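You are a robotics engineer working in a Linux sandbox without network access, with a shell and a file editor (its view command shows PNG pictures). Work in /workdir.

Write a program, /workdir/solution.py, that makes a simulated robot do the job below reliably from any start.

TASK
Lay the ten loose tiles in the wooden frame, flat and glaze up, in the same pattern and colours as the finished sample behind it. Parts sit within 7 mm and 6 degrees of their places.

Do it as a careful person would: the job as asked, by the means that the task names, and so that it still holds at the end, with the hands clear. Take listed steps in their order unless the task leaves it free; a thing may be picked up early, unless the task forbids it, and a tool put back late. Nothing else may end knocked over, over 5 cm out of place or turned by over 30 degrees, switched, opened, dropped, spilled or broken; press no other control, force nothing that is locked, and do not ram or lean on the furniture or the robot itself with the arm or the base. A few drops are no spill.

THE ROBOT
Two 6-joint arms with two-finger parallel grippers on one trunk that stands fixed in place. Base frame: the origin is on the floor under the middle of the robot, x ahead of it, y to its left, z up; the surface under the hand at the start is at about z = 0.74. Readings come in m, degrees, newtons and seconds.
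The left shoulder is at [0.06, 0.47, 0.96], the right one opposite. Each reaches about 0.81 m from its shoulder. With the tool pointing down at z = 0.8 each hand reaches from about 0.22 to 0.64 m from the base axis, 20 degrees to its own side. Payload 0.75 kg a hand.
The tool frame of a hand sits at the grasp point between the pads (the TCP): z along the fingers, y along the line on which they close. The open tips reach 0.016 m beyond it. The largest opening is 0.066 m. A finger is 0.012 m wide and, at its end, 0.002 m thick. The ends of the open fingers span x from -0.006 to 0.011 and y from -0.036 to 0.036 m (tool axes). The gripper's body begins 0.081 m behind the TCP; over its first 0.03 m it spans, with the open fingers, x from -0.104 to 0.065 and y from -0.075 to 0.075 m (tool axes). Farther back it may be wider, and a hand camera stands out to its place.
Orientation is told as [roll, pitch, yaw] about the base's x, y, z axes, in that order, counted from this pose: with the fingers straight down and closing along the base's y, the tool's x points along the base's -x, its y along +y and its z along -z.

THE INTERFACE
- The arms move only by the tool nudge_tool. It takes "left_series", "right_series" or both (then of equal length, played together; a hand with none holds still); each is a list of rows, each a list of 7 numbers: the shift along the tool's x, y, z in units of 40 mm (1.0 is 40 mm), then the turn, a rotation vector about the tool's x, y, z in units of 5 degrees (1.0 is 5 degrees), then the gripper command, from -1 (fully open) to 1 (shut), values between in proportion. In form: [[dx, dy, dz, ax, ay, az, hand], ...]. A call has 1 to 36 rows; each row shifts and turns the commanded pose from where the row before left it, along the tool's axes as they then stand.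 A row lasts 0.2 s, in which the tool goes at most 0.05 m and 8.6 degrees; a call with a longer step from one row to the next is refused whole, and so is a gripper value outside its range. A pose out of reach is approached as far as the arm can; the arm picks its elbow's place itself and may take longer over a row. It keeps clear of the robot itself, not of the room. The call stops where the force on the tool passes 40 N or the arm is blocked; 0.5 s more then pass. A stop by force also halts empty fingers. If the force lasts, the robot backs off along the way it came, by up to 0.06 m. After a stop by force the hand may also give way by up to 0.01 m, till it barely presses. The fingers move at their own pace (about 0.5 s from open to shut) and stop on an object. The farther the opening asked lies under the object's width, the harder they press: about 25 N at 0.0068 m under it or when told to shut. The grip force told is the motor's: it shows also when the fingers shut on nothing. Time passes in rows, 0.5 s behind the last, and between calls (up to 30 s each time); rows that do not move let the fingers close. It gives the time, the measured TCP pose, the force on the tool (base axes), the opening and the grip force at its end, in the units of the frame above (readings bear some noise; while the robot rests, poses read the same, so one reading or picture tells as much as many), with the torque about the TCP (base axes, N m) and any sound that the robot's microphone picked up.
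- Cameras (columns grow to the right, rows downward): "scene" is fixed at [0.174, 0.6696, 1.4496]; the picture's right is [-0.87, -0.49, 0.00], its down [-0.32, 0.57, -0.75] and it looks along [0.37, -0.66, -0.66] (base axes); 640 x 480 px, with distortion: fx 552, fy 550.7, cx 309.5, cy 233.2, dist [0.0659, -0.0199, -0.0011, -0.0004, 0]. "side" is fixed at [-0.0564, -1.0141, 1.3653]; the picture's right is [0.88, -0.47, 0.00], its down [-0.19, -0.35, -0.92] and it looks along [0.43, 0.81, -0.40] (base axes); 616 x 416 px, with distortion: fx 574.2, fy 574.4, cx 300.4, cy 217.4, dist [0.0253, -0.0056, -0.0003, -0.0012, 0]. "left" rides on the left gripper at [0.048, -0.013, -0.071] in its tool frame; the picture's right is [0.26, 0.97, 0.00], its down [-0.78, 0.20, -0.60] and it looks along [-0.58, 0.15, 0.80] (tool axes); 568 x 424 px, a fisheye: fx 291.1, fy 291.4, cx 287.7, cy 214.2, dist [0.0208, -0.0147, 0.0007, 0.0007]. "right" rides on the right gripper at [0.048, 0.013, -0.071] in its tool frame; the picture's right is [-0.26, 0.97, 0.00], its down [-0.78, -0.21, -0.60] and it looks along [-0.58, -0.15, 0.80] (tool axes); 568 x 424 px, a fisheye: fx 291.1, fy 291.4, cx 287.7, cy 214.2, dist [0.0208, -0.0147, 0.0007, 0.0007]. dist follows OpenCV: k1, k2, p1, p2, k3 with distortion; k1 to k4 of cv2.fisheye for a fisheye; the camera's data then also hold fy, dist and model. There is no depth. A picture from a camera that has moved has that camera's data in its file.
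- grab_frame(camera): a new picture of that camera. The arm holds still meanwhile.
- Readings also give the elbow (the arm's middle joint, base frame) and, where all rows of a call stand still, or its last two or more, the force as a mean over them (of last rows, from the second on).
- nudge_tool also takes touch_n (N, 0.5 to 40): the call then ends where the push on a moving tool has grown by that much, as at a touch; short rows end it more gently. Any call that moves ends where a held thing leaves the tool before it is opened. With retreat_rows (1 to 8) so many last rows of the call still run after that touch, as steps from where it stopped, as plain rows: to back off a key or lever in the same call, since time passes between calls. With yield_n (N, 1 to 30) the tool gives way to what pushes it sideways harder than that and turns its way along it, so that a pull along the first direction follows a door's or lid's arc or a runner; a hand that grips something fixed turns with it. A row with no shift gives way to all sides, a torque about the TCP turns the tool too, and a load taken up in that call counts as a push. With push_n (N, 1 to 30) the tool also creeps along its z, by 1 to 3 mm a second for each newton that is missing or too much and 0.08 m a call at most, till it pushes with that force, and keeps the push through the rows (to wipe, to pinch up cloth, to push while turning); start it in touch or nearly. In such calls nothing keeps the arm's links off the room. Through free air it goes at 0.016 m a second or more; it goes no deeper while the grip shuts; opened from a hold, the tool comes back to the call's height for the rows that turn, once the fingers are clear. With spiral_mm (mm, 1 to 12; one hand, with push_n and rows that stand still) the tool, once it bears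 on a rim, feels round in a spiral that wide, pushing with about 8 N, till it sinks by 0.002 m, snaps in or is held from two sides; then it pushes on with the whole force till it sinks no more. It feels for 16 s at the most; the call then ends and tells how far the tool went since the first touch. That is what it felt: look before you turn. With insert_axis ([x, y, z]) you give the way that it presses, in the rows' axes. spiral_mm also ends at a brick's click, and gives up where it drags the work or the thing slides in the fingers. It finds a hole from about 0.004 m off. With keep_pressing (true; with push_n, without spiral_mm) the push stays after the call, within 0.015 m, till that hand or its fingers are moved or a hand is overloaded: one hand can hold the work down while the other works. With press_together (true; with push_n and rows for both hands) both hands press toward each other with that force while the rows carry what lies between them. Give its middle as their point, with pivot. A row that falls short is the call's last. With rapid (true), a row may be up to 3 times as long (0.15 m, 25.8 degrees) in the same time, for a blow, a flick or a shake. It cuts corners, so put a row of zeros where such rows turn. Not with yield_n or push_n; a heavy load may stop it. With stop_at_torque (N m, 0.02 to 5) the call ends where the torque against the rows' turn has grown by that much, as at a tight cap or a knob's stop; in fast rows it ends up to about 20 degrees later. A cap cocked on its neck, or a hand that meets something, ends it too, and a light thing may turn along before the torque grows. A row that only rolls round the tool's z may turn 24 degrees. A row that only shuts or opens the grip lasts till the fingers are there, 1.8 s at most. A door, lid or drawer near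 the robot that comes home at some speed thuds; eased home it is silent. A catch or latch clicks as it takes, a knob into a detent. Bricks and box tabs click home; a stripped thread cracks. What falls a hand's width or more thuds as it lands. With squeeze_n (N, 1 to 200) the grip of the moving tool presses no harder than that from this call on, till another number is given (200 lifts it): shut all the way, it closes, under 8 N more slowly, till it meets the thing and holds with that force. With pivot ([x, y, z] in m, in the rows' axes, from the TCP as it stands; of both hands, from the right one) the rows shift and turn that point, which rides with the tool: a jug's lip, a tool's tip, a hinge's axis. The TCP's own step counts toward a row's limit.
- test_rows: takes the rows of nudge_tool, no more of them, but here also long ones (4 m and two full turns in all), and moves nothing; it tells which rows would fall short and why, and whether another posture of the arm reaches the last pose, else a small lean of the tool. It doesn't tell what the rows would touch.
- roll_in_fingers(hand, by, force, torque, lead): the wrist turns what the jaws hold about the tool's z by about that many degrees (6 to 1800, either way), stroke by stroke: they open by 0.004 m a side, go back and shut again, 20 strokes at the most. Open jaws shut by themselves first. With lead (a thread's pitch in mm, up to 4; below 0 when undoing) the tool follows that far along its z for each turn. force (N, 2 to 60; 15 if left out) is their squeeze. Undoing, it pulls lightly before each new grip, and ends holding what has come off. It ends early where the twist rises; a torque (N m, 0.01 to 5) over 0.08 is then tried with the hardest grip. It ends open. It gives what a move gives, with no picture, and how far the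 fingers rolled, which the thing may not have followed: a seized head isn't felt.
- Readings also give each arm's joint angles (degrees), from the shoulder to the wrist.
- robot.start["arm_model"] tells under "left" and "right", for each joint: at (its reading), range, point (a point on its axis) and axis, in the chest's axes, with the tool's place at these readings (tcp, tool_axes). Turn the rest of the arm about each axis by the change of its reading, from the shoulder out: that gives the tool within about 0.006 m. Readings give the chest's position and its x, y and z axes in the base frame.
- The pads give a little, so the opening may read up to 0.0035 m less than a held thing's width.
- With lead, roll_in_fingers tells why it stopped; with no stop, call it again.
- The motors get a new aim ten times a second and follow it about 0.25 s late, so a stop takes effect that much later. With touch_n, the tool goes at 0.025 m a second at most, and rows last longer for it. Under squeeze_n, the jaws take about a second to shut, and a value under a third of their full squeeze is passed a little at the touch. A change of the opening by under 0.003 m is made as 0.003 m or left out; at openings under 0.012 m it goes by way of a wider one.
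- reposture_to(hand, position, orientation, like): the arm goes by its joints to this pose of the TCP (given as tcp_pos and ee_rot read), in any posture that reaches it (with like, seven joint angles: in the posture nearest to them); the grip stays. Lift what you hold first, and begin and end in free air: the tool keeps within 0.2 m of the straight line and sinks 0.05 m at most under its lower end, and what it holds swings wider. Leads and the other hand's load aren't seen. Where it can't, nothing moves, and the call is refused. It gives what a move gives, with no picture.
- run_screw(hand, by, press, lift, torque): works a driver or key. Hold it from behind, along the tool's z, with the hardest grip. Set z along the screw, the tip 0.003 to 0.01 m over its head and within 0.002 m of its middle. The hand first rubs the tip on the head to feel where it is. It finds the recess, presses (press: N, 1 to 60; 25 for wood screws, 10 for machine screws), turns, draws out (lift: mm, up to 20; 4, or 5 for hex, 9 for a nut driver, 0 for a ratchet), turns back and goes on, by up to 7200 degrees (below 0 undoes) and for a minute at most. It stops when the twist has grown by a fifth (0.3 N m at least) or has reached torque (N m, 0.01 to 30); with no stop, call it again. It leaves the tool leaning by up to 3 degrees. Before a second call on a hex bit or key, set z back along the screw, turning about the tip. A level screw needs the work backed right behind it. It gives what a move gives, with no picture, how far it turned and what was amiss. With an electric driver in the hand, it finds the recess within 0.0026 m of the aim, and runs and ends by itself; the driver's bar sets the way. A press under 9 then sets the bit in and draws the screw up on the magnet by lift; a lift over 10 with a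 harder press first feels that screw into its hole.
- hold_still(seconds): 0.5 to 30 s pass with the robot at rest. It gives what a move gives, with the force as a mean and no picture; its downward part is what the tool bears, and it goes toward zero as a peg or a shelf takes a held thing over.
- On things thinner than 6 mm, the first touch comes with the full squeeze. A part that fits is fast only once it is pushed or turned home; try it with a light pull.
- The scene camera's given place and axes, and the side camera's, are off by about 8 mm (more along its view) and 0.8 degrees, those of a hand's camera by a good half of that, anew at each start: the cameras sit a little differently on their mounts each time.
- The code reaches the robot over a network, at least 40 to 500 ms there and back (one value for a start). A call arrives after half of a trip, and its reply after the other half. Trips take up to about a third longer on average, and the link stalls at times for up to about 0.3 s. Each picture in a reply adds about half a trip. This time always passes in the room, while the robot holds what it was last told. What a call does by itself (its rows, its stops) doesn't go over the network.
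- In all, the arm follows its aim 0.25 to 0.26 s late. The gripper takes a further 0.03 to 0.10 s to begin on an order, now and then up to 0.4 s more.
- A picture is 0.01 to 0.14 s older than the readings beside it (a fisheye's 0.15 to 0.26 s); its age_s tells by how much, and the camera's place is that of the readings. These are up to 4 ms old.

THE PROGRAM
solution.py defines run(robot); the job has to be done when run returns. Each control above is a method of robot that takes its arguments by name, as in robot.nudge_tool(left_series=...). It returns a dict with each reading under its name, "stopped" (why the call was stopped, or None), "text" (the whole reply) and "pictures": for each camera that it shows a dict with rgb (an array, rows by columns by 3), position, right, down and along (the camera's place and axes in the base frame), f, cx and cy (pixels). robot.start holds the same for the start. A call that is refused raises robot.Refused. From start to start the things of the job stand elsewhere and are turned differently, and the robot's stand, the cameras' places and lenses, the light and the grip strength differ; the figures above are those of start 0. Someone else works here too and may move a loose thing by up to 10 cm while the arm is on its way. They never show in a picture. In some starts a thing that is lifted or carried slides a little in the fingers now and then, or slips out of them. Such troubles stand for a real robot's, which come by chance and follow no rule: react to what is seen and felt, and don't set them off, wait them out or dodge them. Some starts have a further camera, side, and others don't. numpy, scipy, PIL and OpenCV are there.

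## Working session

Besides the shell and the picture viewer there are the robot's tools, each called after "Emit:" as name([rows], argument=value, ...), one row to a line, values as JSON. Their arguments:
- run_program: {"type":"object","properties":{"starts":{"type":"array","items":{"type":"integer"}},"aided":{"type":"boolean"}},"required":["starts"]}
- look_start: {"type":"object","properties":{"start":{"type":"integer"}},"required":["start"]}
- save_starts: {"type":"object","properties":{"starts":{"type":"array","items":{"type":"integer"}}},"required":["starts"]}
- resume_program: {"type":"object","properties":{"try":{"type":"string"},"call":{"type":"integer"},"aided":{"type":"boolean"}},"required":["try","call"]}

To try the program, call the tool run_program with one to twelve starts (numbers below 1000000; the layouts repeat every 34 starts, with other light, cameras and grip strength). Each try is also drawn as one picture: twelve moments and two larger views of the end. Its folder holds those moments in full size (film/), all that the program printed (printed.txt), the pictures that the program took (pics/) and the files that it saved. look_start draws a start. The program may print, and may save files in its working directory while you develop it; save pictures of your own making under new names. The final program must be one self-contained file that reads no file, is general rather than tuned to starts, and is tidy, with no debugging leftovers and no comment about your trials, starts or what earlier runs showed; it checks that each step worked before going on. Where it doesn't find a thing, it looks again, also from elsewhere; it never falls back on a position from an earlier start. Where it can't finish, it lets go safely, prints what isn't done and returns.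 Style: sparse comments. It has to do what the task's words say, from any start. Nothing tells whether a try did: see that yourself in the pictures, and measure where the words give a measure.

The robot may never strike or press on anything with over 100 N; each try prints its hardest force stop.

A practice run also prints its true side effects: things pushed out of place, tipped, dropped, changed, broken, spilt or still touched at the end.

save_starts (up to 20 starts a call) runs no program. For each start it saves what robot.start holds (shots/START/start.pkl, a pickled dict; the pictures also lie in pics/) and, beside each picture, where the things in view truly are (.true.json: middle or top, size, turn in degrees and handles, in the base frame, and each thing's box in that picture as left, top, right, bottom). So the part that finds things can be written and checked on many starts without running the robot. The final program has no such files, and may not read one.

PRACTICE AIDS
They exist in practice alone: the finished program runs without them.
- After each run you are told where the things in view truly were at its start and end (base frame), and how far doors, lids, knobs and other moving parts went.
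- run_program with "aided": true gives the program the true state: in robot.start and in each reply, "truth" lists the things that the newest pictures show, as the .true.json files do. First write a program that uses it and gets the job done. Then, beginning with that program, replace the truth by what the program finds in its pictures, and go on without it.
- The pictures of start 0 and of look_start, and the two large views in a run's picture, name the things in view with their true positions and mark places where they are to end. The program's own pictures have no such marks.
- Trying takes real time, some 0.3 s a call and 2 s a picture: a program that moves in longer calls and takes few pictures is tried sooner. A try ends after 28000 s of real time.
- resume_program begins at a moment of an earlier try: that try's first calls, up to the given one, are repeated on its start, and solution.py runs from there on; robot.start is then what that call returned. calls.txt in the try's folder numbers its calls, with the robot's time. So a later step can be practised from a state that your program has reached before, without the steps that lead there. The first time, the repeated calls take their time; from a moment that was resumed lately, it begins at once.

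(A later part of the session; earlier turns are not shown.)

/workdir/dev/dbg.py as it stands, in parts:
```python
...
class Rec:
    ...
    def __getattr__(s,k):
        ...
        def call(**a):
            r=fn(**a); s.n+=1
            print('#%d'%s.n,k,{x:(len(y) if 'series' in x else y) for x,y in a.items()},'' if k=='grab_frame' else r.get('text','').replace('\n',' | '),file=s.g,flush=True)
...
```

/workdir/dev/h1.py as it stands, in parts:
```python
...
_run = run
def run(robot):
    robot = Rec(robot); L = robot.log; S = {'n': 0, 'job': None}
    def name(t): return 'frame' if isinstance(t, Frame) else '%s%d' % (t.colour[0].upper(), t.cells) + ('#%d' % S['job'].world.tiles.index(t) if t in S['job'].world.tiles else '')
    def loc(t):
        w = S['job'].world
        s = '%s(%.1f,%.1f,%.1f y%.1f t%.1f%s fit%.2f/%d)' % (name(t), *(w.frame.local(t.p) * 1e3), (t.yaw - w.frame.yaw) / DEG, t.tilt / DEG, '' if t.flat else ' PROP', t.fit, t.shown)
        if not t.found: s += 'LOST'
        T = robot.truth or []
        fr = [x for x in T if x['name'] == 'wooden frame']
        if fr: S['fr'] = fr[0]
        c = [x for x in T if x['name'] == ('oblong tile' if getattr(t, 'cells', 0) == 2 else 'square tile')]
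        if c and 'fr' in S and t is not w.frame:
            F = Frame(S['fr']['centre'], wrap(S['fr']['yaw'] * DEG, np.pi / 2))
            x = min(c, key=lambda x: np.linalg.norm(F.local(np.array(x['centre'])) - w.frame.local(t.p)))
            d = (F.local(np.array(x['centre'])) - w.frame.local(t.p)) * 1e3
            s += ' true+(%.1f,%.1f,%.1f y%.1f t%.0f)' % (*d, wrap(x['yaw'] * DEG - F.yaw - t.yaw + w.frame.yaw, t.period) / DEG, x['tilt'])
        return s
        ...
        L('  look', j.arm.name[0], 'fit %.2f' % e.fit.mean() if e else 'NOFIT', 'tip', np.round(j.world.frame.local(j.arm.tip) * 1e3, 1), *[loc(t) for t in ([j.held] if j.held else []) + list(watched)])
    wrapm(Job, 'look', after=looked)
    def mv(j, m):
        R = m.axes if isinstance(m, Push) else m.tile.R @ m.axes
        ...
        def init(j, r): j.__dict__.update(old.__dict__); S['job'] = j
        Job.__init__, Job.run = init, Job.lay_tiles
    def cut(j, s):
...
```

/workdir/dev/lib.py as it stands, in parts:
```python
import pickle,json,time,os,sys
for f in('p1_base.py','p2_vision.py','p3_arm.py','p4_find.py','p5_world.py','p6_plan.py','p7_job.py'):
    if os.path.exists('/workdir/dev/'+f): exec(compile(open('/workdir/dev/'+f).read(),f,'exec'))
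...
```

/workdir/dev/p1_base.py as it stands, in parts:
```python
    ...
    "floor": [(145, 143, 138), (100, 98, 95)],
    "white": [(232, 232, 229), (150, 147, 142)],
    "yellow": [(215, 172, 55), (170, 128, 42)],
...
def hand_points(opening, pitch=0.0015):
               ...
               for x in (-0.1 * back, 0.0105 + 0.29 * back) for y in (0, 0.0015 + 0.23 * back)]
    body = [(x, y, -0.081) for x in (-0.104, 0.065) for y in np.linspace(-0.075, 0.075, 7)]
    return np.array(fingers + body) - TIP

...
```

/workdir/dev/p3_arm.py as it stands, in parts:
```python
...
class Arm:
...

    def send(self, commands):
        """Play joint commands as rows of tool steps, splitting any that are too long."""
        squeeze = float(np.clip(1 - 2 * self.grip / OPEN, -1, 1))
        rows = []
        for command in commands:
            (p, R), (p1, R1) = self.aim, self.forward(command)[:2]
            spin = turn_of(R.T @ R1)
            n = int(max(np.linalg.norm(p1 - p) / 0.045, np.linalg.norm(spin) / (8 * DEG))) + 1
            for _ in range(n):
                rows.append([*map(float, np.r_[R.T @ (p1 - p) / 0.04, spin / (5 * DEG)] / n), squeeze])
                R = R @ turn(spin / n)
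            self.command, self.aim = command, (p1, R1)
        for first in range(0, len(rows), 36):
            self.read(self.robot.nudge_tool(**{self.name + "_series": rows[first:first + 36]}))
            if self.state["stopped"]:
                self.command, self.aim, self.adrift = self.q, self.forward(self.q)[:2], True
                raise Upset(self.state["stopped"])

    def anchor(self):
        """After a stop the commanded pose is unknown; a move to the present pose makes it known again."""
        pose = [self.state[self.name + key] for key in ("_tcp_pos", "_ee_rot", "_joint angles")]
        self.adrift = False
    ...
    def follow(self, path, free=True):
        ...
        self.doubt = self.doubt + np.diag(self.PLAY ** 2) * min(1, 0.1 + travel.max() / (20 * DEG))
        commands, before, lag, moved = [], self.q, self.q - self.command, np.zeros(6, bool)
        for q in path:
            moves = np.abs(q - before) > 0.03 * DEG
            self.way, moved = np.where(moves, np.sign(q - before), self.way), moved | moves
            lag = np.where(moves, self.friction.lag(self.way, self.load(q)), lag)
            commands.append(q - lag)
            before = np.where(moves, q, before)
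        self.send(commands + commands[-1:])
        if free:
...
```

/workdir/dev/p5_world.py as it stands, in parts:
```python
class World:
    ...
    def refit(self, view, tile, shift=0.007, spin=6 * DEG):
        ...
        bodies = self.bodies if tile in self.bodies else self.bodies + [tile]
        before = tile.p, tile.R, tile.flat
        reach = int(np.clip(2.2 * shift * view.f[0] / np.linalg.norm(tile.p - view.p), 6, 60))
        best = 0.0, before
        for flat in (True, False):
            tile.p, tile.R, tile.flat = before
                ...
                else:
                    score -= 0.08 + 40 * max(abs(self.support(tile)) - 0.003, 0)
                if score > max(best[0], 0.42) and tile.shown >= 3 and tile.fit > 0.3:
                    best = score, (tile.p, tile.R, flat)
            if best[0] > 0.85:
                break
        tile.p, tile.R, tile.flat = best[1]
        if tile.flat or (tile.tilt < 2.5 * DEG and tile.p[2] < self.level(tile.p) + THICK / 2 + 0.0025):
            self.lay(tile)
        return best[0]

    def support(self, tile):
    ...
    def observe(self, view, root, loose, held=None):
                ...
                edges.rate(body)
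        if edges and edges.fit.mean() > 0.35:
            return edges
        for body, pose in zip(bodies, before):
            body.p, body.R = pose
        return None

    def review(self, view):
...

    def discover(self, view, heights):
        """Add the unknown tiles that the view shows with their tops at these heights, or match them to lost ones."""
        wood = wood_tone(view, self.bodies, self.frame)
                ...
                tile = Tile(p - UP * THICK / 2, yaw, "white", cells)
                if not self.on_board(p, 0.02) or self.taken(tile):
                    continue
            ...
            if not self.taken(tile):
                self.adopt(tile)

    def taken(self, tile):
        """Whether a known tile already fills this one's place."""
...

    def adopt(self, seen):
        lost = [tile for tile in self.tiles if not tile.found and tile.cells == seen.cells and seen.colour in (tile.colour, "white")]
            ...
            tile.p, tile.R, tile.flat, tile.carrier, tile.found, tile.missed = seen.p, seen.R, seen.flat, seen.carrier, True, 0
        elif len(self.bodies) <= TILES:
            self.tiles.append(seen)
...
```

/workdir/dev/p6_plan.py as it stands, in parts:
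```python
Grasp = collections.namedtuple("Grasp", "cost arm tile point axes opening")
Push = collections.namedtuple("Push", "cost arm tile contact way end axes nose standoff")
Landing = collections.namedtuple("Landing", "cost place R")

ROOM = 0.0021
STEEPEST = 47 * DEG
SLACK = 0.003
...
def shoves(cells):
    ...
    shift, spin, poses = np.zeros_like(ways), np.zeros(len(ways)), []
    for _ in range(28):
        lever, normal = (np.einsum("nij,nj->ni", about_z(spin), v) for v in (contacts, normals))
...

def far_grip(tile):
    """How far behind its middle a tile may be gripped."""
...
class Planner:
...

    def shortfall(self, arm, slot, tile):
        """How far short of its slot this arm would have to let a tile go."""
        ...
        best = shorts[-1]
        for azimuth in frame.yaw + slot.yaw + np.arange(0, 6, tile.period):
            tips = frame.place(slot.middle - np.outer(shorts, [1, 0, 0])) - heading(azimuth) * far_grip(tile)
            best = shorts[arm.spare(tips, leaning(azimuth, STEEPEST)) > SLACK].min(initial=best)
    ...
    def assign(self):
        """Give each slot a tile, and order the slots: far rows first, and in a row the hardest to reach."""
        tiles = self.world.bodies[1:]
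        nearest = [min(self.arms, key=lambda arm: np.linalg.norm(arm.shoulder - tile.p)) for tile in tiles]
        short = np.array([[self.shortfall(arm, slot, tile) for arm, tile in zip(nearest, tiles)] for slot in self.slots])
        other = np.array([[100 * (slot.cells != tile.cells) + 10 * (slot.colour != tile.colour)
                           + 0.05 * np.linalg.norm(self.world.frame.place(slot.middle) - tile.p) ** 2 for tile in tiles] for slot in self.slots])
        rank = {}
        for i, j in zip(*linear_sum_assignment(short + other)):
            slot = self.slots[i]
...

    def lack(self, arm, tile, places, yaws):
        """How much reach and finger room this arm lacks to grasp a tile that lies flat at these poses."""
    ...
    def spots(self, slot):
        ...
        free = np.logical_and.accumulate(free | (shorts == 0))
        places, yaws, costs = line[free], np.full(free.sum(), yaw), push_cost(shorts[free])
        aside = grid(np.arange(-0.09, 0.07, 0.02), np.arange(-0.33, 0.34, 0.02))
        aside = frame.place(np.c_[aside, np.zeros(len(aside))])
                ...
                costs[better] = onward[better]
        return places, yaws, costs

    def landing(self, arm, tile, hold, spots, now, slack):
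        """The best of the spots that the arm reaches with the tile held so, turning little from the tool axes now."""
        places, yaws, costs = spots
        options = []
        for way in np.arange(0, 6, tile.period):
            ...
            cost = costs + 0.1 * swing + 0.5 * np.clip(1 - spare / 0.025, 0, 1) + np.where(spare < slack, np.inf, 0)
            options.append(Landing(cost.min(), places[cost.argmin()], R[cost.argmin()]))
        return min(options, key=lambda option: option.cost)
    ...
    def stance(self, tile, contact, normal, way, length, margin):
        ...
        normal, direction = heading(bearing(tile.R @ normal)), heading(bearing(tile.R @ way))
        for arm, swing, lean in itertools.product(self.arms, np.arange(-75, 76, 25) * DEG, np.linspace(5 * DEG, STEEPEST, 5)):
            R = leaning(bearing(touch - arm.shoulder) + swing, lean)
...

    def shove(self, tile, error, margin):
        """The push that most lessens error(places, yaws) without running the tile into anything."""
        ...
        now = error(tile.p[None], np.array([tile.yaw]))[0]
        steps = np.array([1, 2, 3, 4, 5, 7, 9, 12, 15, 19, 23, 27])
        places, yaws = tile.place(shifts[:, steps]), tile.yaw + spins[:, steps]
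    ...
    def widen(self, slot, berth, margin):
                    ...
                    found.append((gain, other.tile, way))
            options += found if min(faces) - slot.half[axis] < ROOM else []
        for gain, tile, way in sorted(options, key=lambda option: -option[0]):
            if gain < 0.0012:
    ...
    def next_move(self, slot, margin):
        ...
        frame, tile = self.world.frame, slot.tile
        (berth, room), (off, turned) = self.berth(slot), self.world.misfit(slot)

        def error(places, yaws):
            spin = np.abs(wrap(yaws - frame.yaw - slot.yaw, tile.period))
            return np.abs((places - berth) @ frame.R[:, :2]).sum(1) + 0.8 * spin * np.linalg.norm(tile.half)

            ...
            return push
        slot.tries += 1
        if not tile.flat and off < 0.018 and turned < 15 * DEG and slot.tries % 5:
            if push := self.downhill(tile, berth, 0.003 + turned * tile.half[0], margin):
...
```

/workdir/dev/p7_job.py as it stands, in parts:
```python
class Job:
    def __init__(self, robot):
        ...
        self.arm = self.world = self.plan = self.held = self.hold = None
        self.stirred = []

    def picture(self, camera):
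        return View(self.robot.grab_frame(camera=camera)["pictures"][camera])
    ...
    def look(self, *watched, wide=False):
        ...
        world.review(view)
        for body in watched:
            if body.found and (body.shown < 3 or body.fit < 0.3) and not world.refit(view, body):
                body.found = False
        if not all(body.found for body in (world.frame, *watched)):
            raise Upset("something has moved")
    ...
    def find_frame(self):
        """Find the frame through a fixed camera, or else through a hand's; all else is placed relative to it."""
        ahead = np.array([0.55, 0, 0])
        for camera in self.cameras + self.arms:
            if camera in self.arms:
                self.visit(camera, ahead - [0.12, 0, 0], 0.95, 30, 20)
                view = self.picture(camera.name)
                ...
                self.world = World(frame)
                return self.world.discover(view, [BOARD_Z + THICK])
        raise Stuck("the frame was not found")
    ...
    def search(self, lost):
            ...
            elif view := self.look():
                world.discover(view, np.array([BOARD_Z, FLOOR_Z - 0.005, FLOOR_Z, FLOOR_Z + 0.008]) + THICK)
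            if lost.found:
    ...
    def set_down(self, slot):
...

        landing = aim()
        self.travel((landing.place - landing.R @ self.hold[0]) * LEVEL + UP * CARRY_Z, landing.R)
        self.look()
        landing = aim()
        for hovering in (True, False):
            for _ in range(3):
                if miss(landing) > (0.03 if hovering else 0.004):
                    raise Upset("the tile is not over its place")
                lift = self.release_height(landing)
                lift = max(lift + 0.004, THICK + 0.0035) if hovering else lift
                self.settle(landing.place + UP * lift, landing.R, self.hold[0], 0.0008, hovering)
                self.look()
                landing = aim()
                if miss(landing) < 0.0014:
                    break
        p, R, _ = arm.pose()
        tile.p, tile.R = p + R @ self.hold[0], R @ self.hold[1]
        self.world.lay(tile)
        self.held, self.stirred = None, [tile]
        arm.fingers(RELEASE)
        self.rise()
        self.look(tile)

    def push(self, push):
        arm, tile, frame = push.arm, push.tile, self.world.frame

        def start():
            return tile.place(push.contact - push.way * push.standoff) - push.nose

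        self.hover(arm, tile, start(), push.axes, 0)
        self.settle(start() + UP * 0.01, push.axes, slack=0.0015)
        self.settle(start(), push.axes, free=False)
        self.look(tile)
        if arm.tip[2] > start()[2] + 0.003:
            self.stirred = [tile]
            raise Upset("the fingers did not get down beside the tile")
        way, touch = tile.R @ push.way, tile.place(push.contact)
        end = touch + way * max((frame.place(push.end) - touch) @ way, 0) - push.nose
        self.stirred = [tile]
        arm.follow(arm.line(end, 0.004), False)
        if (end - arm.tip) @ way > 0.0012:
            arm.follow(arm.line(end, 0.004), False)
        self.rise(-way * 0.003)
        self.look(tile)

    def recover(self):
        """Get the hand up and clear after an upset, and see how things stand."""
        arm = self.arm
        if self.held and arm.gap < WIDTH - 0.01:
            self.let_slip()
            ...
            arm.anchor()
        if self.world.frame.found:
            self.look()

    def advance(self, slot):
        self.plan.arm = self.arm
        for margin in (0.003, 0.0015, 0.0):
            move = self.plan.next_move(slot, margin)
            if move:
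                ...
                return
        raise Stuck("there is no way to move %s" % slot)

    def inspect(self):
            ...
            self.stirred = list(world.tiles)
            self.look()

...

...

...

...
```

```bash
cd /workdir/dev && python3 - <<'EOF'
def sub(f,a,b,n=1):
    s=open(f).read(); assert s.count(a)>=1,(f,a); open(f,'w').write(s.replace(a,b) if n==0 else s.replace(a,b,n))
# base
sub('p1_base.py','(150, 147, 142)]','(182, 180, 176)]')
sub('p1_base.py','''    body = [(x, y, -0.081)''','''    ends = [(x, side * (opening / 2 + 0.0015), 0.016) for x in np.arange(pitch / 2, 0.01, pitch / 2) for side in (1, -1)]
    body = [(x, y, -0.081)''')
sub('p1_base.py','np.array(fingers + body)','np.array(fingers + ends + body)')
# arm
s=open('p3_arm.py').read()
a=s.index('    def send(self'); b=s.index('    def anchor(self')
s=s[:a]+'''    def send(self, commands):
        """Play joint commands as rows of tool steps, splitting any that are too long."""
        squeeze = float(np.clip(1 - 2 * self.grip / OPEN, -1, 1))
        rows, aims = [], []
        for command in commands:
            (p, R), (p1, R1) = self.aim, self.forward(command)[:2]
            spin = turn_of(R.T @ R1)
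            n = int(max(np.linalg.norm(p1 - p) / 0.045, np.linalg.norm(spin) / (8 * DEG))) + 1
            for k in range(1, n + 1):
                rows.append([*map(float, np.r_[R.T @ (p1 - p) / 0.04, spin / (5 * DEG)] / n), squeeze])
                R = R @ turn(spin / n)
                aims.append((p + (p1 - p) * k / n, R))
            self.command, self.aim = command, (p1, R1)
        for first in range(0, len(rows), 36):
            self.read(self.robot.nudge_tool(**{self.name + "_series": rows[first:first + 36]}))
            (p, R), (p1, R1) = self.forward(self.q)[:2], aims[first:first + 36][-1]
            if self.state["stopped"] or np.linalg.norm(p1 - p) > 0.028 or np.linalg.norm(turn_of(R.T @ R1)) > 7 * DEG:
                self.command, self.aim, self.adrift = self.q, (p, R), True
                raise Upset(self.state["stopped"] or "the arm fell short")

'''+s[b:]
s=s.replace('''        commands, before, lag, moved = [], self.q, self.q - self.command, np.zeros(6, bool)
        for q in path:
            moves = np.abs(q - before) > 0.03 * DEG
            self.way, moved = np.where(moves, np.sign(q - before), self.way), moved | moves
            lag = np.where(moves, self.friction.lag(self.way, self.load(q)), lag)
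''','''        commands, before, lag, moved = [], self.q, self.q - self.command, np.zeros(6, bool)
        goes_on = travel < (0 if free else 1.5 * DEG)
        for q in path:
            moves = np.abs(q - before) > 0.03 * DEG
            goes_on &= ~moves | (np.sign(q - before) == self.way)
            self.way, moved = np.where(moves, np.sign(q - before), self.way), moved | moves
            lag = np.where(moves & ~goes_on, self.friction.lag(self.way, self.load(q)), lag)
''')
open('p3_arm.py','w').write(s)
# world
s=open('p5_world.py').read()
s=s.replace('''        before = tile.p, tile.R, tile.flat
''','''        before, rating = (tile.p, tile.R, tile.flat), (tile.fit, tile.shown)
''')
s=s.replace('''        best = 0.0, before
''','''        best = 0.0, before, rating
''')
s=s.replace('''                if score > max(best[0], 0.42) and tile.shown >= 3 and tile.fit > 0.3:
                    best = score, (tile.p, tile.R, flat)
''','''                if score > max(best[0], 0.42) and tile.shown >= 3 and tile.fit > 0.3:
                    best = score, (tile.p, tile.R, flat), (tile.fit, tile.shown)
''')
s=s.replace('''        tile.p, tile.R, tile.flat = best[1]
        if tile.flat or (tile.tilt < 2.5 * DEG and tile.p[2] < self.level(tile.p) + THICK / 2 + 0.0025):
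            self.lay(tile)
        return best[0]
''','''        (tile.p, tile.R, tile.flat), (tile.fit, tile.shown) = best[1:]
        if tile.flat or not self.raised(tile):
            self.lay(tile)
        return best[0]

    def raised(self, tile):
        """Whether a corner of a tile is high enough to rest on a rail or on another tile."""
        return tile.place(tile.corners)[:, 2].max() > self.level(tile.p) + THICK + 0.0048
''')
s=s.replace('''                else:
                    score -= 0.08 + 40 * max(abs(self.support(tile)) - 0.003, 0)
''','''                else:
                    score -= 0.08 + 40 * max(abs(self.support(tile)) - 0.003, 0) + 0.1 * (not self.raised(tile))
''')
s=s.replace('''        if edges and edges.fit.mean() > 0.35:
            return edges
''','''        if edges and edges.fit.mean() > 0.35:
            for tile in bodies[1:]:
                if not (tile.flat or tile.carrier is view or self.raised(tile)):
                    self.lay(tile)
            return edges
''')
s=s.replace('''    def discover(self, view, heights):
''','''    def discover(self, view, heights, stock):
''').replace('''Add the unknown tiles that the view shows with their tops at these heights, or match them to lost ones."""''','''Match the unknown tiles that show with their tops at these heights to lost ones, or add them up to this stock."""''')
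s=s.replace("self.taken(tile):","self.taken(view, tile):").replace("self.adopt(tile)","self.adopt(tile, stock)").replace("def adopt(self, seen):","def adopt(self, seen, stock):").replace("elif len(self.bodies) <= TILES:","elif len(self.bodies) <= stock:")
a=s.index('    def taken(self'); b=s.index('    def adopt(self')
s=s[:a]+'''    def taken(self, view, tile):
        """Whether a known tile already fills this one's place, or accounts for it in the picture."""
        inner = tile.place(tile.rim * 0.6 + UP * 0.002)
        rays = inner - view.p
        who = cast(view.p, rays / np.linalg.norm(rays, axis=1)[:, None], self.bodies)[1]
        return any((np.abs(other.local(inner)) < other.half + UP * 0.002).all(1).any() or other.fit > 0.4 and (who == i).mean() > 0.7
                   for i, other in enumerate(self.bodies) if i)

'''+s[b:]
open('p5_world.py','w').write(s)
# plan
s=open('p6_plan.py').read()
s=s.replace('"cost arm tile contact way end axes nose standoff"','"cost arm tile contact normal way end axes standoff"')
s=s.replace('''def far_grip(tile):''','''def nose(R, depth, normal):
    """Where the shut fingers meet a tile's side, level from TIP, with TIP that deep under the tile's top."""
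    points = hand_points(0) @ R.T
    low = points[points[:, 2] < max(depth - 0.0005, 0.001)]
    return low[low @ normal > (low @ normal).max() - 0.0007].mean(0) * LEVEL


def far_grip(tile):''')
a=s.index('        for arm, swing, lean in itertools.product(self.arms, np.arange(-75'); b=s.index('    def shove(self')
s=s[:a]+'''        for arm, swing, lean in itertools.product(self.arms, np.arange(-75, 76, 25) * DEG, np.array([5, 15, 26, 37, 47, 54]) * DEG):
            R = leaning(bearing(touch - arm.shoulder) + swing, lean)
            if arm.spare(touch + direction * length, R) < SLACK - 0.012:
                continue
            shallow, ahead, deep = (nose(R, depth + d, normal) for d in (-0.0015, 0, 0.0015))
            track = touch - ahead + np.outer([-0.007, -0.004, -0.002, length / 2, length], direction)
            spare = arm.spare(track, R).min()
            if spare < SLACK:
                continue
            rooms = clearance(track[:, None] + hand_points(0) @ R.T, boxes)
            room, standoff = max((min(rooms[i:].min(), standoff, 0.004), standoff) for i, standoff in enumerate((0.007, 0.004, 0.002)))
            if room >= margin:
                cost = (80 * np.linalg.norm(deep - shallow) + 300 * (0.004 - room) + 0.4 * max(1 - spare / 0.04, 0) + 0.4 * (lean > STEEPEST)
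                        + (0.2 * np.linalg.norm(turn_of(R @ arm.pose()[1].T)) if arm is self.arm else 0.5 + 0.1 * abs(swing)))
                end = self.world.frame.local(touch + direction * length)
                options.append(Push(cost, arm, tile, tile.local(touch), normal @ tile.R, direction @ tile.R, end, R, standoff))
        return next((push for push in sorted(options, key=lambda push: push.cost) if push.arm.postures(touch, push.axes)), None)

'''+s[b:]
s=s.replace('''            options += found if min(faces) - slot.half[axis] < ROOM else []
''','''            lack = ROOM + slot.half[axis] - min(faces)
            options += [(min(gain, 2 * lack + 0.002), tile, way) for gain, tile, way in found if lack > 0]
''')
open('p6_plan.py','w').write(s)
# job
s=open('p7_job.py').read()
s=s.replace("discover(view, [BOARD_Z + THICK])","discover(view, [BOARD_Z + THICK], TILES)").replace("FLOOR_Z + 0.008]) + THICK)","FLOOR_Z + 0.008]) + THICK, 0)")
s=s.replace('''        for body in watched:
            if body.found and (body.shown < 3 or body.fit < 0.3) and not world.refit(view, body):
                body.found = False
''','''        for body in watched if arm.tip[2] > CARRY_Z - 0.015 else []:
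            if body.shown < 3 or body.fit < 0.3:
                body.found = bool(world.refit(view, body) or world.refit(view, body, 0.015, 12 * DEG))
''')
a=s.index('    def push(self, push'); b=s.index('    def recover(self')
s=s[:a]+'''    def push(self, push):
        arm, tile, frame = push.arm, push.tile, self.world.frame

        def start():
            depth = tile.half[2] - push.contact[2]
            return tile.place(push.contact - push.way * push.standoff) - nose(push.axes, depth, tile.R @ push.normal)

        self.hover(arm, tile, start(), push.axes, 0)
        self.settle(start() + UP * 0.01, push.axes, slack=0.0015)
        self.settle(start(), push.axes, free=False)
        self.look(tile)
        self.stirred = [tile]
        if arm.tip[2] > start()[2] + 0.003:
            raise Upset("the fingers did not get down beside the tile")
        way, touch = tile.R @ push.way, tile.place(push.contact)
        length = max((frame.place(push.end) - touch) @ way, 0)
        for stage in np.linspace(0, length, int(length / 0.012) + 2)[1:].tolist() + [length]:
            p, R, _ = arm.pose()
            goal = touch + way * stage - nose(R, tile.half[2] - push.contact[2], tile.R @ push.normal)
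            if (goal - p) @ way > 0.001:
                arm.follow(arm.line(goal, 0.004), False)
        tile.p = tile.p + way * LEVEL * max(length - (goal - arm.tip) @ way, 0)
        self.rise(-way * 0.003)
        self.look(tile)

'''+s[b:]
s=s.replace('''        if self.world.frame.found:
            self.look()
''','''        if self.plan and self.world.frame.found:
            self.look()
''')
s=s.replace('''        self.plan.arm = self.arm
        for margin in (0.003, 0.0015, 0.0):
''','''        self.plan.arm, self.inspected = self.arm, False
        slot.tries += 1
        if slot.tries > 30:
            raise Stuck("%s would not go in" % slot)
        for margin in (0.003, 0.0015, 0.0):
''').replace('''        raise Stuck("there is no way to move %s" % slot)
''','''        slot.tries += 3
        slot.tile.found = False
''')
a=s.index('    def lay_tiles(self'); b=s.index('    def withdraw(self')
s=s[:a]+'''    def step(self):
        """Do the next thing; False once all tiles have been seen in their places."""
        world = self.world
        if not self.plan:
            self.survey() if world else self.find_frame()
            return True
        slots = self.open_slots()
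        lost = [body for body in (world.frame, *world.tiles) if not body.found]
        if lost and (lost[0] is world.frame or not self.held):
            self.search(lost[0])
        elif self.held:
            self.set_down(next(slot for slot in slots if slot.tile is self.held))
        elif slots:
            self.advance(min(slots, key=lambda slot: np.abs(world.frame.local(slot.tile.p)).max() > FRAME_OUT + 0.01))
        elif not self.inspected:
            self.inspect()
        else:
            return False
        return True

    def work(self, step, tries):
        """Repeat a step until it says that it is through, recovering from upsets."""
        upset = False
        for _ in range(tries):
            try:
                if upset and self.arm:
                    self.recover()
                upset = False
                if not step():
                    return
            except (Upset, self.robot.Refused):
                upset = True
        raise Stuck("too many steps went wrong")

'''+s[b:]
s=s.replace('''            self.stirred = list(world.tiles)
            self.look()
''','''            self.stirred = list(world.tiles)
            self.look()
        self.inspected = True
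''').replace("        self.stirred = []\n\n    def picture","        self.stirred, self.inspected = [], False\n\n    def picture")
a=s.index('    def run(self):')
s=s[:a].rstrip()+'''


def run(robot):
    job = Job(robot)
    try:
        job.work(job.step, 250)
        print("All tiles are laid.")
    except Stuck as trouble:
        left = [str(slot) for slot in job.open_slots()] if job.plan else ["all tiles"]
        print("Stopped, as %s. Not laid: %s." % (trouble, "; ".join(left) or "none"))
    try:
        job.work(job.withdraw, 4)
    except Stuck:
        print("The hand could not be taken away.")
'''
s=s.replace('''        ahead = np.array([0.55, 0, 0])
''','''        ahead = np.array([0.55, 0, 0])
        for self.arm in self.arms:
            self.park()
''')
open('p7_job.py','w').write(s)
sub('p6_plan.py','''        slot.tries += 1
''','')
sub('t_plan.py',"        slot=slots[0]\n","        slot=slots[0]; slot.tries+=1\n")
# hooks
s=open('h1.py').read()
s=s.replace("Job.__init__, Job.run = init, Job.lay_tiles","Job.__init__ = init")
s=s.replace("    wrapm(Job, 'look', after=looked)\n","""    def prelook(j, *w, **k): dump((j, w, k), 'l%03d.pkl' % (robot.n + 1), globals())
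    def pic(j, v, c):
        with open('p%03d.pkl' % robot.n, 'wb') as f: pickle.dump((robot.last['pictures'][c], robot.truth, S.get('fr')), f)
    wrapm(Job, 'picture', after=pic)
    wrapm(Job, 'look', before=prelook, after=looked)
    mf = open('moves.txt', 'w')
    def pre(a, path, free=True): S['q0'] = a.q
    def post(a, r, path, free=True):
        r2 = lambda v: np.round(v, 2).tolist()
        print(robot.n, a.name[0], int(free), 'dq', r2((path[-1] - S['q0']) / DEG), 'miss', r2((a.q - path[-1]) / DEG), 'lag', r2((a.q - a.command) / DEG), 'mm', r2((a.tip - a.pose(path[-1])[0]) * 1e3), 'q5 %.0f' % (a.q[4] / DEG), file=mf, flush=True)
    wrapm(Arm, 'follow', before=pre, after=post)
""")
open('h1.py','w').write(s)
sub('dbg.py',"r=fn(**a); s.n+=1","r=s.last=fn(**a); s.n+=1")
EOF
python3 t_plan.py 14 | uniq | cut -c1-420
```

```text
14 (0, 0) moves 29 max [2.88 1.34] 
  R:b02 lean47 back11 az0 short75 room2.7 [R:b push28@0 az41 lean47] [R:b push28@-2 az39 lean47] [R:b push20@3 az38 lean54] [R:b* push3@89 az35 lean54] 
  R:y03 lean47 back11 az0 short22 room2.7 [R:y push24@0 az35 lean47] 
  L:y00 lean47 back11 az0 short4 room2.7 [L:y push3@0 az-33 lean47] 
  R:w01 lean41 back13 az89 short114 room-4.2 
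  L:w01 lean47 back34 az0 short6 room-4.2 [L:w push6@10 az-14 lean47] [R:w* push3@89 az40 lean54] [R:g push23@-178 az18 lean37] 
  R:g12 lean47 back34 az89 short24 room2.3 [R:g push24@0 az15 lean47] [L:w* push7@-91 az-35 lean47] [L:w push23@167 az-15 lean37] 
  L:w10 lean41 back23 az0 short0 room2.3 
  L:g21 lean41 back23 az-90 short0 room2.2 [R:g* push6@0 az37 lean47] [R:g* push5@89 az15 lean47] 
  R:w23 lean29 back0 az0 short0 room2.3 [R:g* push7@0 az45 lean47] [L:w* push5@0 az-38 lean14] 
  L:g30 lean29 back0 az-90 short0 room2.3 [L:w* push3@-90 az-47 lean47] [L:g* push2@89 az-20 lean37] 
  L:b32 lean41 back0 az-90 short0 room2.3
1.6500070095062256
```

```bash
cd /workdir/dev && python3 - <<'EOF'
s=open('t_plan.py').read()
s=s.replace("            out.append('\\n  %s%d%d lean","            if room<0 and verbose: out.append('\\n'+str([(x.colour[0],np.round(frame.local(x.p)[:2]*1e3,1).tolist(),round(x.yaw/DEG)) for x in tiles if x.carrier is frame]))\n            out.append('\\n  %s%d%d lean")
open('t_plan.py','w').write(s)
EOF
python3 t_plan.py 14 | uniq | cut -c1-420 | head -9
```

```text
14 (0, 0) moves 29 max [2.88 1.34] 
  R:b02 lean47 back11 az0 short75 room2.7 [R:b push28@0 az41 lean47] [R:b push28@-2 az39 lean47] [R:b push20@3 az38 lean54] [R:b* push3@89 az35 lean54] 
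  R:y03 lean47 back11 az0 short22 room2.7 [R:y push24@0 az35 lean47] 
  L:y00 lean47 back11 az0 short4 room2.7 [L:y push3@0 az-33 lean47] 
[('w', [-51.4, -30.9], -90), ('y', [77.2, 76.3], -1), ('b', [76.5, -22.0], -90), ('y', [77.7, -76.6], -90)] 
  R:w01 lean41 back13 az89 short114 room-4.2 
[('w', [44.7, 26.0], 1), ('y', [77.2, 76.7], 0), ('b', [76.5, -24.3], -91), ('y', [77.7, -76.6], -90)] 
  L:w01 lean47 back34 az0 short6 room-4.2 [L:w push6@10 az-14 lean47] [R:w* push3@89 az40 lean54] [R:g push23@-178 az18 lean37] 
  R:g12 lean47 back34 az89 short24 room2.3 [R:g push24@0 az15 lean47] [L:w* push7@-91 az-35 lean47] [L:w push23@167 az-15 lean37] 
```

```bash
cd /workdir/dev && cat > t_dbg.py <<'EOF'
import t_plan
from t_plan import *
st=Planner.stance
def stance(self,tile,contact,normal,way,length,margin):
    r=st(self,tile,contact,normal,way,length,margin)
    if sys._getframe(1).f_code.co_name=='widen': print('widen',tile.colour,self.world.frame.local(tile.place(contact))*1e3,tile.R@way,length*1e3,margin,r is not None)
    return r
Planner.stance=stance
trial(14,verbose=False)
EOF
python3 t_dbg.py | head -30
```

```text
widen blue [ 76.38 -51.04   5.  ] [0. 1. 0.] 3.699999999999986 0.003 True
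widen blue [76.6   2.96  5.  ] [-0. -1.  0.] 7.857055952601353 0.003 False
widen blue [76.6   2.96  5.  ] [-0. -1.  0.] 7.857055952601353 0.003 False
widen blue [76.52  2.96  5.  ] [-0. -1.  0.] 7.857055952601353 0.003 False
widen yellow [76.94 51.26  5.  ] [0.01 1.   0.  ] 3.785697897028657 0.003 False
widen yellow [76.94 51.26  5.  ] [0.01 1.   0.  ] 3.785697897028657 0.003 False
widen yellow [76.87 51.26  5.  ] [0.01 1.   0.  ] 3.785697897028657 0.003 False
widen blue [76.6   2.96  5.  ] [-0. -1.  0.] 7.857055952601353 0.003 False
widen blue [76.6   2.96  5.  ] [-0. -1.  0.] 7.857055952601353 0.003 False
widen blue [76.52  2.96  5.  ] [-0. -1.  0.] 7.857055952601353 0.003 False
widen yellow [76.94 51.26  5.  ] [0.01 1.   0.  ] 3.785697897028657 0.003 False
widen yellow [76.94 51.26  5.  ] [0.01 1.   0.  ] 3.785697897028657 0.003 False
widen yellow [76.87 51.26  5.  ] [0.01 1.   0.  ] 3.785697897028657 0.003 False
widen white [38.1   1.43  5.  ] [0.01 1.   0.  ] 3.13347128741649 0.003 False
widen white [31.1   1.47  5.  ] [0.01 1.   0.  ] 3.13347128741649 0.003 True
widen white [36.75 53.36  5.  ] [-0.03 -1.    0.  ] 7.075595995768603 0.003 True
widen green [ -2.01 -64.15   5.  ] [1.   0.01 0.  ] 6.913869714590695 0.003 True
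widen green [-29.82 -52.65   5.  ] [0.01 1.   0.  ] 5.300000000000004 0.003 True
widen green [-54.43  10.34   5.  ] [ 1.   -0.01  0.  ] 7.306468545704839 0.003 True
widen white [-52.5   78.53   5.  ] [ 1.   -0.01  0.  ] 5.300000000000004 0.003 True
widen white [-63.2  -51.77   5.  ] [-0.01 -1.    0.  ] 3.3299216930581377 0.003 True
widen green [-77.93  -0.27   5.  ] [0. 1. 0.] 2.8945321127773114 0.003 True
14 (0, 0) moves 29 max [2.88 1.34]
```

```bash
cd /workdir/dev && python3 - <<'EOF'
s=open('p6_plan.py').read()
a=s.index('        rank = {}\n'); b=s.index('    def lack(self')
s=s[:a]+'''        rows, columns = linear_sum_assignment(short + other)
        for i, j in zip(rows, columns):
            self.slots[i].tile = tiles[j]
        waiting, self.slots = [self.slots[i] for i in np.argsort(-short[rows, columns], kind="stable")], []
        self.packing = np.array([[1, 0, 0], [0, 1 if waiting[0].middle[1] > 0 else -1, 0]])
        while waiting:
            self.slots.append(next(slot for slot in waiting
                                   if not any(slot.borders(other, way) for other in waiting for way in self.packing)))
            waiting.remove(self.slots[-1])

    def rooms(self, slot, place):
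        """Places round this one for a slot's tile, and how far it stays from each nearby wall there."""
        frame, steps = self.world.frame, np.arange(-0.008, 0.0081, 0.0005)
        places = place + np.c_[grid(steps, steps), np.zeros(len(steps) ** 2)] @ frame.R.T
        rims = places[:, None] + slot.tile.rim @ about_z(frame.yaw + slot.yaw).T - UP * 0.003
        walls = self.world.walls(slot.tile, FLOOR_Z)
        return places, gaps(rims, [box for box, gap in zip(walls, gaps(rims[len(rims) // 2], walls)) if gap.min() < 0.014]).min(-1)

    def berth(self, slot):
        """The place to lower a slot's tile into that best keeps off its neighbours, and the room left there."""
        middle = self.world.frame.place(slot.middle)
        places, room = self.rooms(slot, middle)
        best = (np.exp(-room / 0.00055).sum(0) + 1200 * ((places - middle) ** 2).sum(1)).argmin()
        return places[best], room[:, best].min(initial=0.01)

    def home(self, slot):
        """A slot's middle, packed toward the tiles laid before so as to leave room for those to come."""
        ways = [way for way in self.packing if any(slot.borders(other, -way) for other in self.slots)]
        return self.world.frame.place(slot.middle + sum(way * min(self.play(slot, way) - 0.0004, PACK) for way in ways))

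    def snug(self, arm, slot, landing, hold):
        """The landing after sliding the lowered tile toward its home, as far as room and reach allow."""
        frame, home = self.world.frame, self.home(slot)
        back, aside, _ = (home - landing.place) @ frame.R
        if not landing.lined:
            return landing
        places, room = self.rooms(slot, landing.place)
        short = np.abs((places - home) @ frame.R).sum(1) + 0.3 * np.linalg.norm(places - landing.place, axis=1)
        short += 3 * np.maximum(0.0004 - room, 0).sum(0) + (arm.spare(places - landing.R @ hold[0] + UP * 0.005, landing.R) < 0.001)
        return landing._replace(place=places[short.argmin()]) if back < ABREAST else landing

'''+s[b:]
s=s.replace('''        """Give each slot a tile, and order the slots: far rows first, and in a row the hardest to reach."""''','''        """Give each slot a tile, and order the slots outward from the far corner next to the hardest to reach."""''')
s=s.replace('"cost place R"','"cost place R lined"').replace("ROOM = 0.0021\n","ROOM = 0.0019\nPACK = 0.0024\nABREAST = 0.04\n")
s=s.replace("back, aside, _ = (home - landing.place) @ frame.R\n        if not landing.lined:","if not landing.lined or np.linalg.norm(home - landing.place) > ABREAST:").replace(" if back < ABREAST else landing","")
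s=s.replace("        places, yaws, costs = line[free], np.full(free.sum(), yaw), push_cost(shorts[free])\n","        places, yaws, costs, lined = line[free], np.full(free.sum(), yaw), push_cost(shorts[free]), free.sum()\n")
s=s.replace("        return places, yaws, costs\n","        return places, yaws, costs, lined\n").replace("        places, yaws, costs = spots\n","        places, yaws, costs, lined = spots\n")
s=s.replace("R[cost.argmin()]))","R[cost.argmin()], cost.argmin() < lined))")
s=s.replace('''        def error(places, yaws):
            spin = np.abs(wrap(yaws - frame.yaw - slot.yaw, tile.period))
            return np.abs((places - berth) @''','''        goal = self.home(slot) if off < ABREAST else berth

        def error(places, yaws):
            spin = np.abs(wrap(yaws - frame.yaw - slot.yaw, tile.period))
            return np.abs((places - goal) @''').replace("self.world.misfit(slot)\n\n        goal","self.world.misfit(slot)\n        goal")
s=s.replace("[1, 2, 3, 4, 5, 7, 9, 12, 15, 19, 23, 27]","[1, 2, 3, 4, 5, 7, 9, 11, 13, 16, 19, 22]").replace("range(28)","range(23)")
open('p6_plan.py','w').write(s)

s=open('p7_job.py').read()
a=s.index('        landing = aim()\n        self.travel('); b=s.index('        p, R, _ = arm.pose()\n        tile.p, tile.R = p + R @ self.hold[0], R @ self.hold[1]\n        self.world.lay')
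s=s[:a]+'''        landing = aim()
        self.travel((landing.place - landing.R @ self.hold[0]) * LEVEL + UP * CARRY_Z, landing.R)
        self.look()
        landing = aim()
        for hovering in (True, False):
            for _ in range(3):
                if miss(landing) > (0.03 if hovering else 0.004):
                    raise Upset("the tile is not over its place")
                lift = self.release_height(plan.snug(arm, slot, landing, self.hold))
                self.settle(landing.place + UP * (max(lift + 0.004, THICK + 0.0035) if hovering else lift),
                            landing.R, self.hold[0], 0.0008, hovering)
                self.look()
                landing = aim()
                if miss(landing) < (0.0014 if hovering else 0.002):
                    break
        for _ in range(2):
            snug = plan.snug(arm, slot, landing, self.hold)
            if np.abs(snug.place - tile.p)[:2].max() > 0.001:
                self.settle(snug.place + UP * self.release_height(snug), snug.R, self.hold[0], 0.0008, False)
                self.look()
'''+s[b:]
open('p7_job.py','w').write(s)
s=open('t_plan.py').read()
s=s.replace("t.p=l.place+rng","t.p=plan.snug(m.arm,slot,l,hold).place+rng")
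open('t_plan.py','w').write(s)
EOF
python3 t_plan.py 14 0 5 | uniq | cut -c1-420
```

```text
14 (0, 0) moves 23 max [3.11 0.63] 
  L:y00 lean47 back11 az0 short4 room3.3 [L:w push23@167 az-15 lean37] 
  L:w10 lean41 back23 az0 short0 room3.1 
  R:w01 lean41 back13 az89 short114 room3.3 
  L:w01 lean47 back34 az0 short4 room3.3 
  R:b02 lean47 back11 az0 short75 room3.3 [R:b push23@0 az41 lean47] [R:b push22@-2 az40 lean47] [R:b push22@5 az39 lean47] [R:b push11@11 az38 lean54] 
  R:y03 lean47 back11 az0 short22 room2.7 [R:y push20@0 az35 lean47] [R:g push23@-178 az18 lean37] 
  R:g12 lean47 back34 az89 short24 room2.8 [R:g push22@0 az14 lean47] 
  L:g21 lean41 back23 az-90 short0 room3.1 [L:g* push4@0 az-18 lean47] [L:w* push3@0 az-38 lean14] 
  L:g30 lean29 back0 az-90 short0 room2.0 [L:g* push2@0 az-19 lean47] 
  L:b32 lean41 back0 az-90 short0 room2.4 [R:g* push4@-1 az37 lean47] 
  R:w23 lean29 back0 az0 short0 room2.3
1.3909897804260254
0 (0, 0) moves 14 max [2.95 0.9 ] 
  L:y00 lean41 back5 az0 short0 room3.3 
  L:w10 lean29 back13 az0 short0 room3.1 
  R:w01 lean35 back0 az89 short97 room3.3 
  L:w01 lean47 back23 az0 short0 room3.3 
  R:b02 lean47 back5 az0 short30 room3.3 [R:b push23@9 az41 lean47] [R:b push8@-12 az40 lean47] 
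  R:y03 lean47 back0 az0 short0 room2.3 
  R:g12 lean35 back23 az89 short0 room2.6 
  L:g21 lean35 back0 az-90 short0 room3.5 [L:w* push2@0 az-16 lean14] 
  L:g30 lean29 back0 az-90 short0 room2.3 
  L:b32 lean29 back0 az-90 short0 room2.3 
  R:w23 lean29 back0 az0 short0 room1.9
1.1895391941070557
5 (0, 0) moves 12 max [2.91 0.45] 
  L:y00 lean47 back11 az0 short2 room3.3 [L:w push8@176 az3 lean37] 
  L:w10 lean35 back0 az0 short0 room3.3 
  R:w01 lean47 back23 az0 short0 room3.3 
  R:b02 lean47 back0 az0 short0 room3.3 
  R:y03 lean35 back0 az0 short0 room2.8 
  R:g12 lean35 back13 az89 short0 room2.1 
  L:g21 lean41 back23 az-90 short0 room3.5 
  L:g30 lean29 back0 az-90 short0 room2.3 
  L:b32 lean41 back0 az-90 short0 room2.3 [R:b* push2@90 az43 lean14] 
  R:w23 lean29 back0 az0 short0 room1.9
1.0532071590423584
```

```bash
cd /workdir/dev && python3 - <<'EOF'
s=open('p6_plan.py').read()
a=s.index('        tiles = self.world.bodies[1:]\n        nearest'); b=s.index('        while waiting:')
s=s[:a]+'''        tiles, frame = self.world.tiles, self.world.frame
        nearest = [np.argmin([np.linalg.norm(arm.shoulder - tile.p) for arm in self.arms]) for tile in tiles]
        short = np.array([[self.shortfall(arm, slot) for arm in self.arms] for slot in self.slots])
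        other = np.array([[100 * (slot.cells != tile.cells) + 10 * (slot.colour != tile.colour)
                           + 0.05 * np.linalg.norm(frame.place(slot.middle) - tile.p) ** 2 for tile in tiles] for slot in self.slots])
        for i, j in zip(*linear_sum_assignment(short[:, nearest] + other)):
            self.slots[i].tile = tiles[j]
        waiting, self.slots = [self.slots[i] for i in np.argsort(-short.min(1), kind="stable")], []
        self.packing = np.array([[1, 0, 0], [0, -1 if waiting[0].middle[1] > 0 else 1, 0]])
'''+s[b:]
s=s.replace("and order the slots outward from the far corner next to the hardest to reach.","and order the slots so that the arm nearest the hardest one packs away from itself.")
s=s.replace("def shortfall(self, arm, slot, tile):","def shortfall(self, arm, slot):").replace("self.shortfall(arm, slot, tile)","self.shortfall(arm, slot)")
s=s.replace('''np.arange(0, 6, tile.period):
            tips = frame.place(slot.middle - np.outer(shorts, [1, 0, 0])) - heading(azimuth) * far_grip(tile)''','''np.arange(0, 6, slot.cells * np.pi / 2):
            tips = frame.place(slot.middle - np.outer(shorts, [1, 0, 0])) - heading(azimuth) * far_grip(slot)''')
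open('p6_plan.py','w').write(s)
EOF
python3 t_plan.py 14 0 5 | uniq | cut -c1-420 | sed -n '1p;14p;27,40p'; echo "" > o.py; ./b.sh h1.py
```

```text
14 (0, 0) moves 23 max [3.11 0.63] 
0 (0, 0) moves 14 max [2.95 0.9 ] 
5 (0, 0) moves 14 max [3.22 0.32] 
  R:y03 lean35 back0 az0 short0 room3.3 
  R:b02 lean47 back0 az0 short0 room3.3 
  R:g12 lean35 back13 az89 short0 room3.1 
  R:w01 lean47 back23 az0 short0 room3.3 
  L:y00 lean47 back11 az0 short2 room2.1 [R:g* push3@0 az37 lean14] 
  R:w23 lean29 back0 az0 short0 room2.3 
  L:g21 lean41 back23 az-90 short0 room3.3 [L:g* push2@-89 az-19 lean47] [L:w push8@176 az-22 lean37] 
  L:w10 lean35 back13 az0 short0 room2.2 
  L:b32 lean41 back0 az-90 short0 room2.6 [L:w* push3@0 az-19 lean14] 
  L:g30 lean29 back0 az-90 short0 room2.3
1.063302755355835
```

Emit:
run_program(starts=[1,14,5], aided=true)

```text
start 1: the program ran to its end; ended at 617 s after 449 calls; force stops 0; side effects: none; picture: runs/015_start1/film.png
truly, at the start (base frame, m): oblong tile middle [0.465, 0.245, 0.757], turned -87.0 degrees; square tile middle [0.5, 0.36, 0.757], turned -85.0 degrees; oblong tile middle [0.55, -0.225, 0.757], turned -92.0 degrees; oblong tile middle [0.635, 0.245, 0.757], turned -93.0 degrees; oblong tile middle [0.635, -0.225, 0.757], turned -88.0 degrees; oblong tile middle [0.457, -0.209, 0.757], turned -91.0 degrees; oblong tile middle [0.55, 0.245, 0.757], turned -91.0 degrees; square tile middle [0.595, 0.36, 0.757], turned -94.0 degrees; square tile middle [0.595, -0.34, 0.757], turned -87.0 degrees; square tile middle [0.5, -0.34, 0.757], turned -96.0 degrees; wooden frame middle [0.545, 0.01, 0.761], turned -90.0 degrees; tile kit board middle [0.555, 0.01, 0.746], turned -90.0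 degrees
truly, at the end (base frame, m): oblong tile middle [0.47, 0.063, 0.769], turned -90.0 degrees; square tile middle [0.47, -0.013, 0.769], turned -90.0 degrees; oblong tile middle [0.601, 0.039, 0.769], turned 0.0 degrees; oblong tile middle [0.549, 0.089, 0.769], turned 0.0 degrees; oblong tile middle [0.577, -0.041, 0.769], turned -90.0 degrees; oblong tile middle [0.496, -0.067, 0.769], turned -179.0 degrees; oblong tile middle [0.524, 0.012, 0.769], turned -91.0 degrees; square tile middle [0.626, 0.089, 0.769], turned -90.0 degrees; square tile middle [0.627, -0.014, 0.769], turned -90.0 degrees; square tile middle [0.627, -0.067, 0.769], turned -90.0 degrees
All tiles are laid.
calls 449 clock 616.7

start 14: the program ran to its end; ended at 893 s after 712 calls; force stops 0; side effects: none; picture: runs/015_start14/film.png
truly, at the start (base frame, m): oblong tile middle [0.515, 0.245, 0.757], turned -87.0 degrees; square tile middle [0.55, 0.36, 0.757], turned -85.0 degrees; oblong tile middle [0.6, -0.225, 0.757], turned -92.0 degrees; oblong tile middle [0.685, 0.245, 0.757], turned -93.0 degrees; oblong tile middle [0.685, -0.225, 0.757], turned -88.0 degrees; oblong tile middle [0.506, -0.209, 0.757], turned 65.0 degrees; oblong tile middle [0.6, 0.245, 0.757], turned -91.0 degrees; square tile middle [0.639, 0.368, 0.757], turned -35.0 degrees; square tile middle [0.645, -0.34, 0.757], turned -87.0 degrees; square tile middle [0.55, -0.34, 0.757], turned -96.0 degrees; wooden frame middle [0.595, 0.01, 0.761], turned -90.0 degrees; tile kit board middle [0.605, 0.01, 0.746], turned -90.0 degrees
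truly, at the end (base frame, m): oblong tile middle [0.517, 0.064, 0.769], turned -89.0 degrees; square tile middle [0.517, -0.013, 0.769], turned -89.0 degrees; oblong tile middle [0.647, 0.042, 0.769], turned 1.0 degrees; oblong tile middle [0.595, 0.091, 0.769], turned 1.0 degrees; oblong tile middle [0.624, -0.039, 0.769], turned -90.0 degrees; oblong tile middle [0.544, -0.066, 0.769], turned 1.0 degrees; oblong tile middle [0.572, 0.015, 0.769], turned -88.0 degrees; square tile middle [0.671, 0.092, 0.769], turned 1.0 degrees; square tile middle [0.674, -0.008, 0.769], turned -89.0 degrees; square tile middle [0.674, -0.064, 0.769], turned -90.0 degrees
All tiles are laid.
calls 712 clock 892.8

start 5: the program ran to its end; ended at 969 s after 568 calls; force stops 0; side effects: none; picture: runs/015_start5/film.png
truly, at the start (base frame, m): oblong tile middle [0.465, 0.195, 0.757], turned -87.0 degrees; square tile middle [0.5, 0.31, 0.757], turned -85.0 degrees; oblong tile middle [0.55, -0.275, 0.757], turned -92.0 degrees; oblong tile middle [0.635, 0.195, 0.757], turned -93.0 degrees; oblong tile middle [0.635, -0.275, 0.757], turned -88.0 degrees; oblong tile middle [0.462, -0.294, 0.757], turned -69.0 degrees; oblong tile middle [0.55, 0.195, 0.757], turned -91.0 degrees; square tile middle [0.577, 0.307, 0.757], turned 33.0 degrees; square tile middle [0.585, -0.385, 0.757], turned 144.0 degrees; square tile middle [0.5, -0.39, 0.757], turned -96.0 degrees; wooden frame middle [0.545, -0.04, 0.761], turned -90.0 degrees; tile kit board middle [0.555, -0.04, 0.746], turned -90.0 degrees
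truly, at the end (base frame, m): oblong tile middle [0.469, 0.011, 0.769], turned -90.0 degrees; square tile middle [0.467, -0.069, 0.769], turned -90.0 degrees; oblong tile middle [0.598, -0.017, 0.769], turned -180.0 degrees; oblong tile middle [0.548, 0.037, 0.769], turned 0.0 degrees; oblong tile middle [0.574, -0.092, 0.769], turned -90.0 degrees; oblong tile middle [0.493, -0.119, 0.769], turned 0.0 degrees; oblong tile middle [0.522, -0.043, 0.769], turned -88.0 degrees; square tile middle [0.624, 0.038, 0.769], turned 0.0 degrees; square tile middle [0.624, -0.067, 0.769], turned -180.0 degrees; square tile middle [0.624, -0.117, 0.769], turned -90.0 degrees
All tiles are laid.
calls 568 clock 968.6
```

```bash
ls /workdir/runs
```

```text
002_start1
004_start0
005_start0
005_start1
005_start8
006_start0
007_start0
008_start0
009_start0
010_start0
011_start0
012_start0
013_start0
014_start0
015_start1
015_start14
015_start5
```

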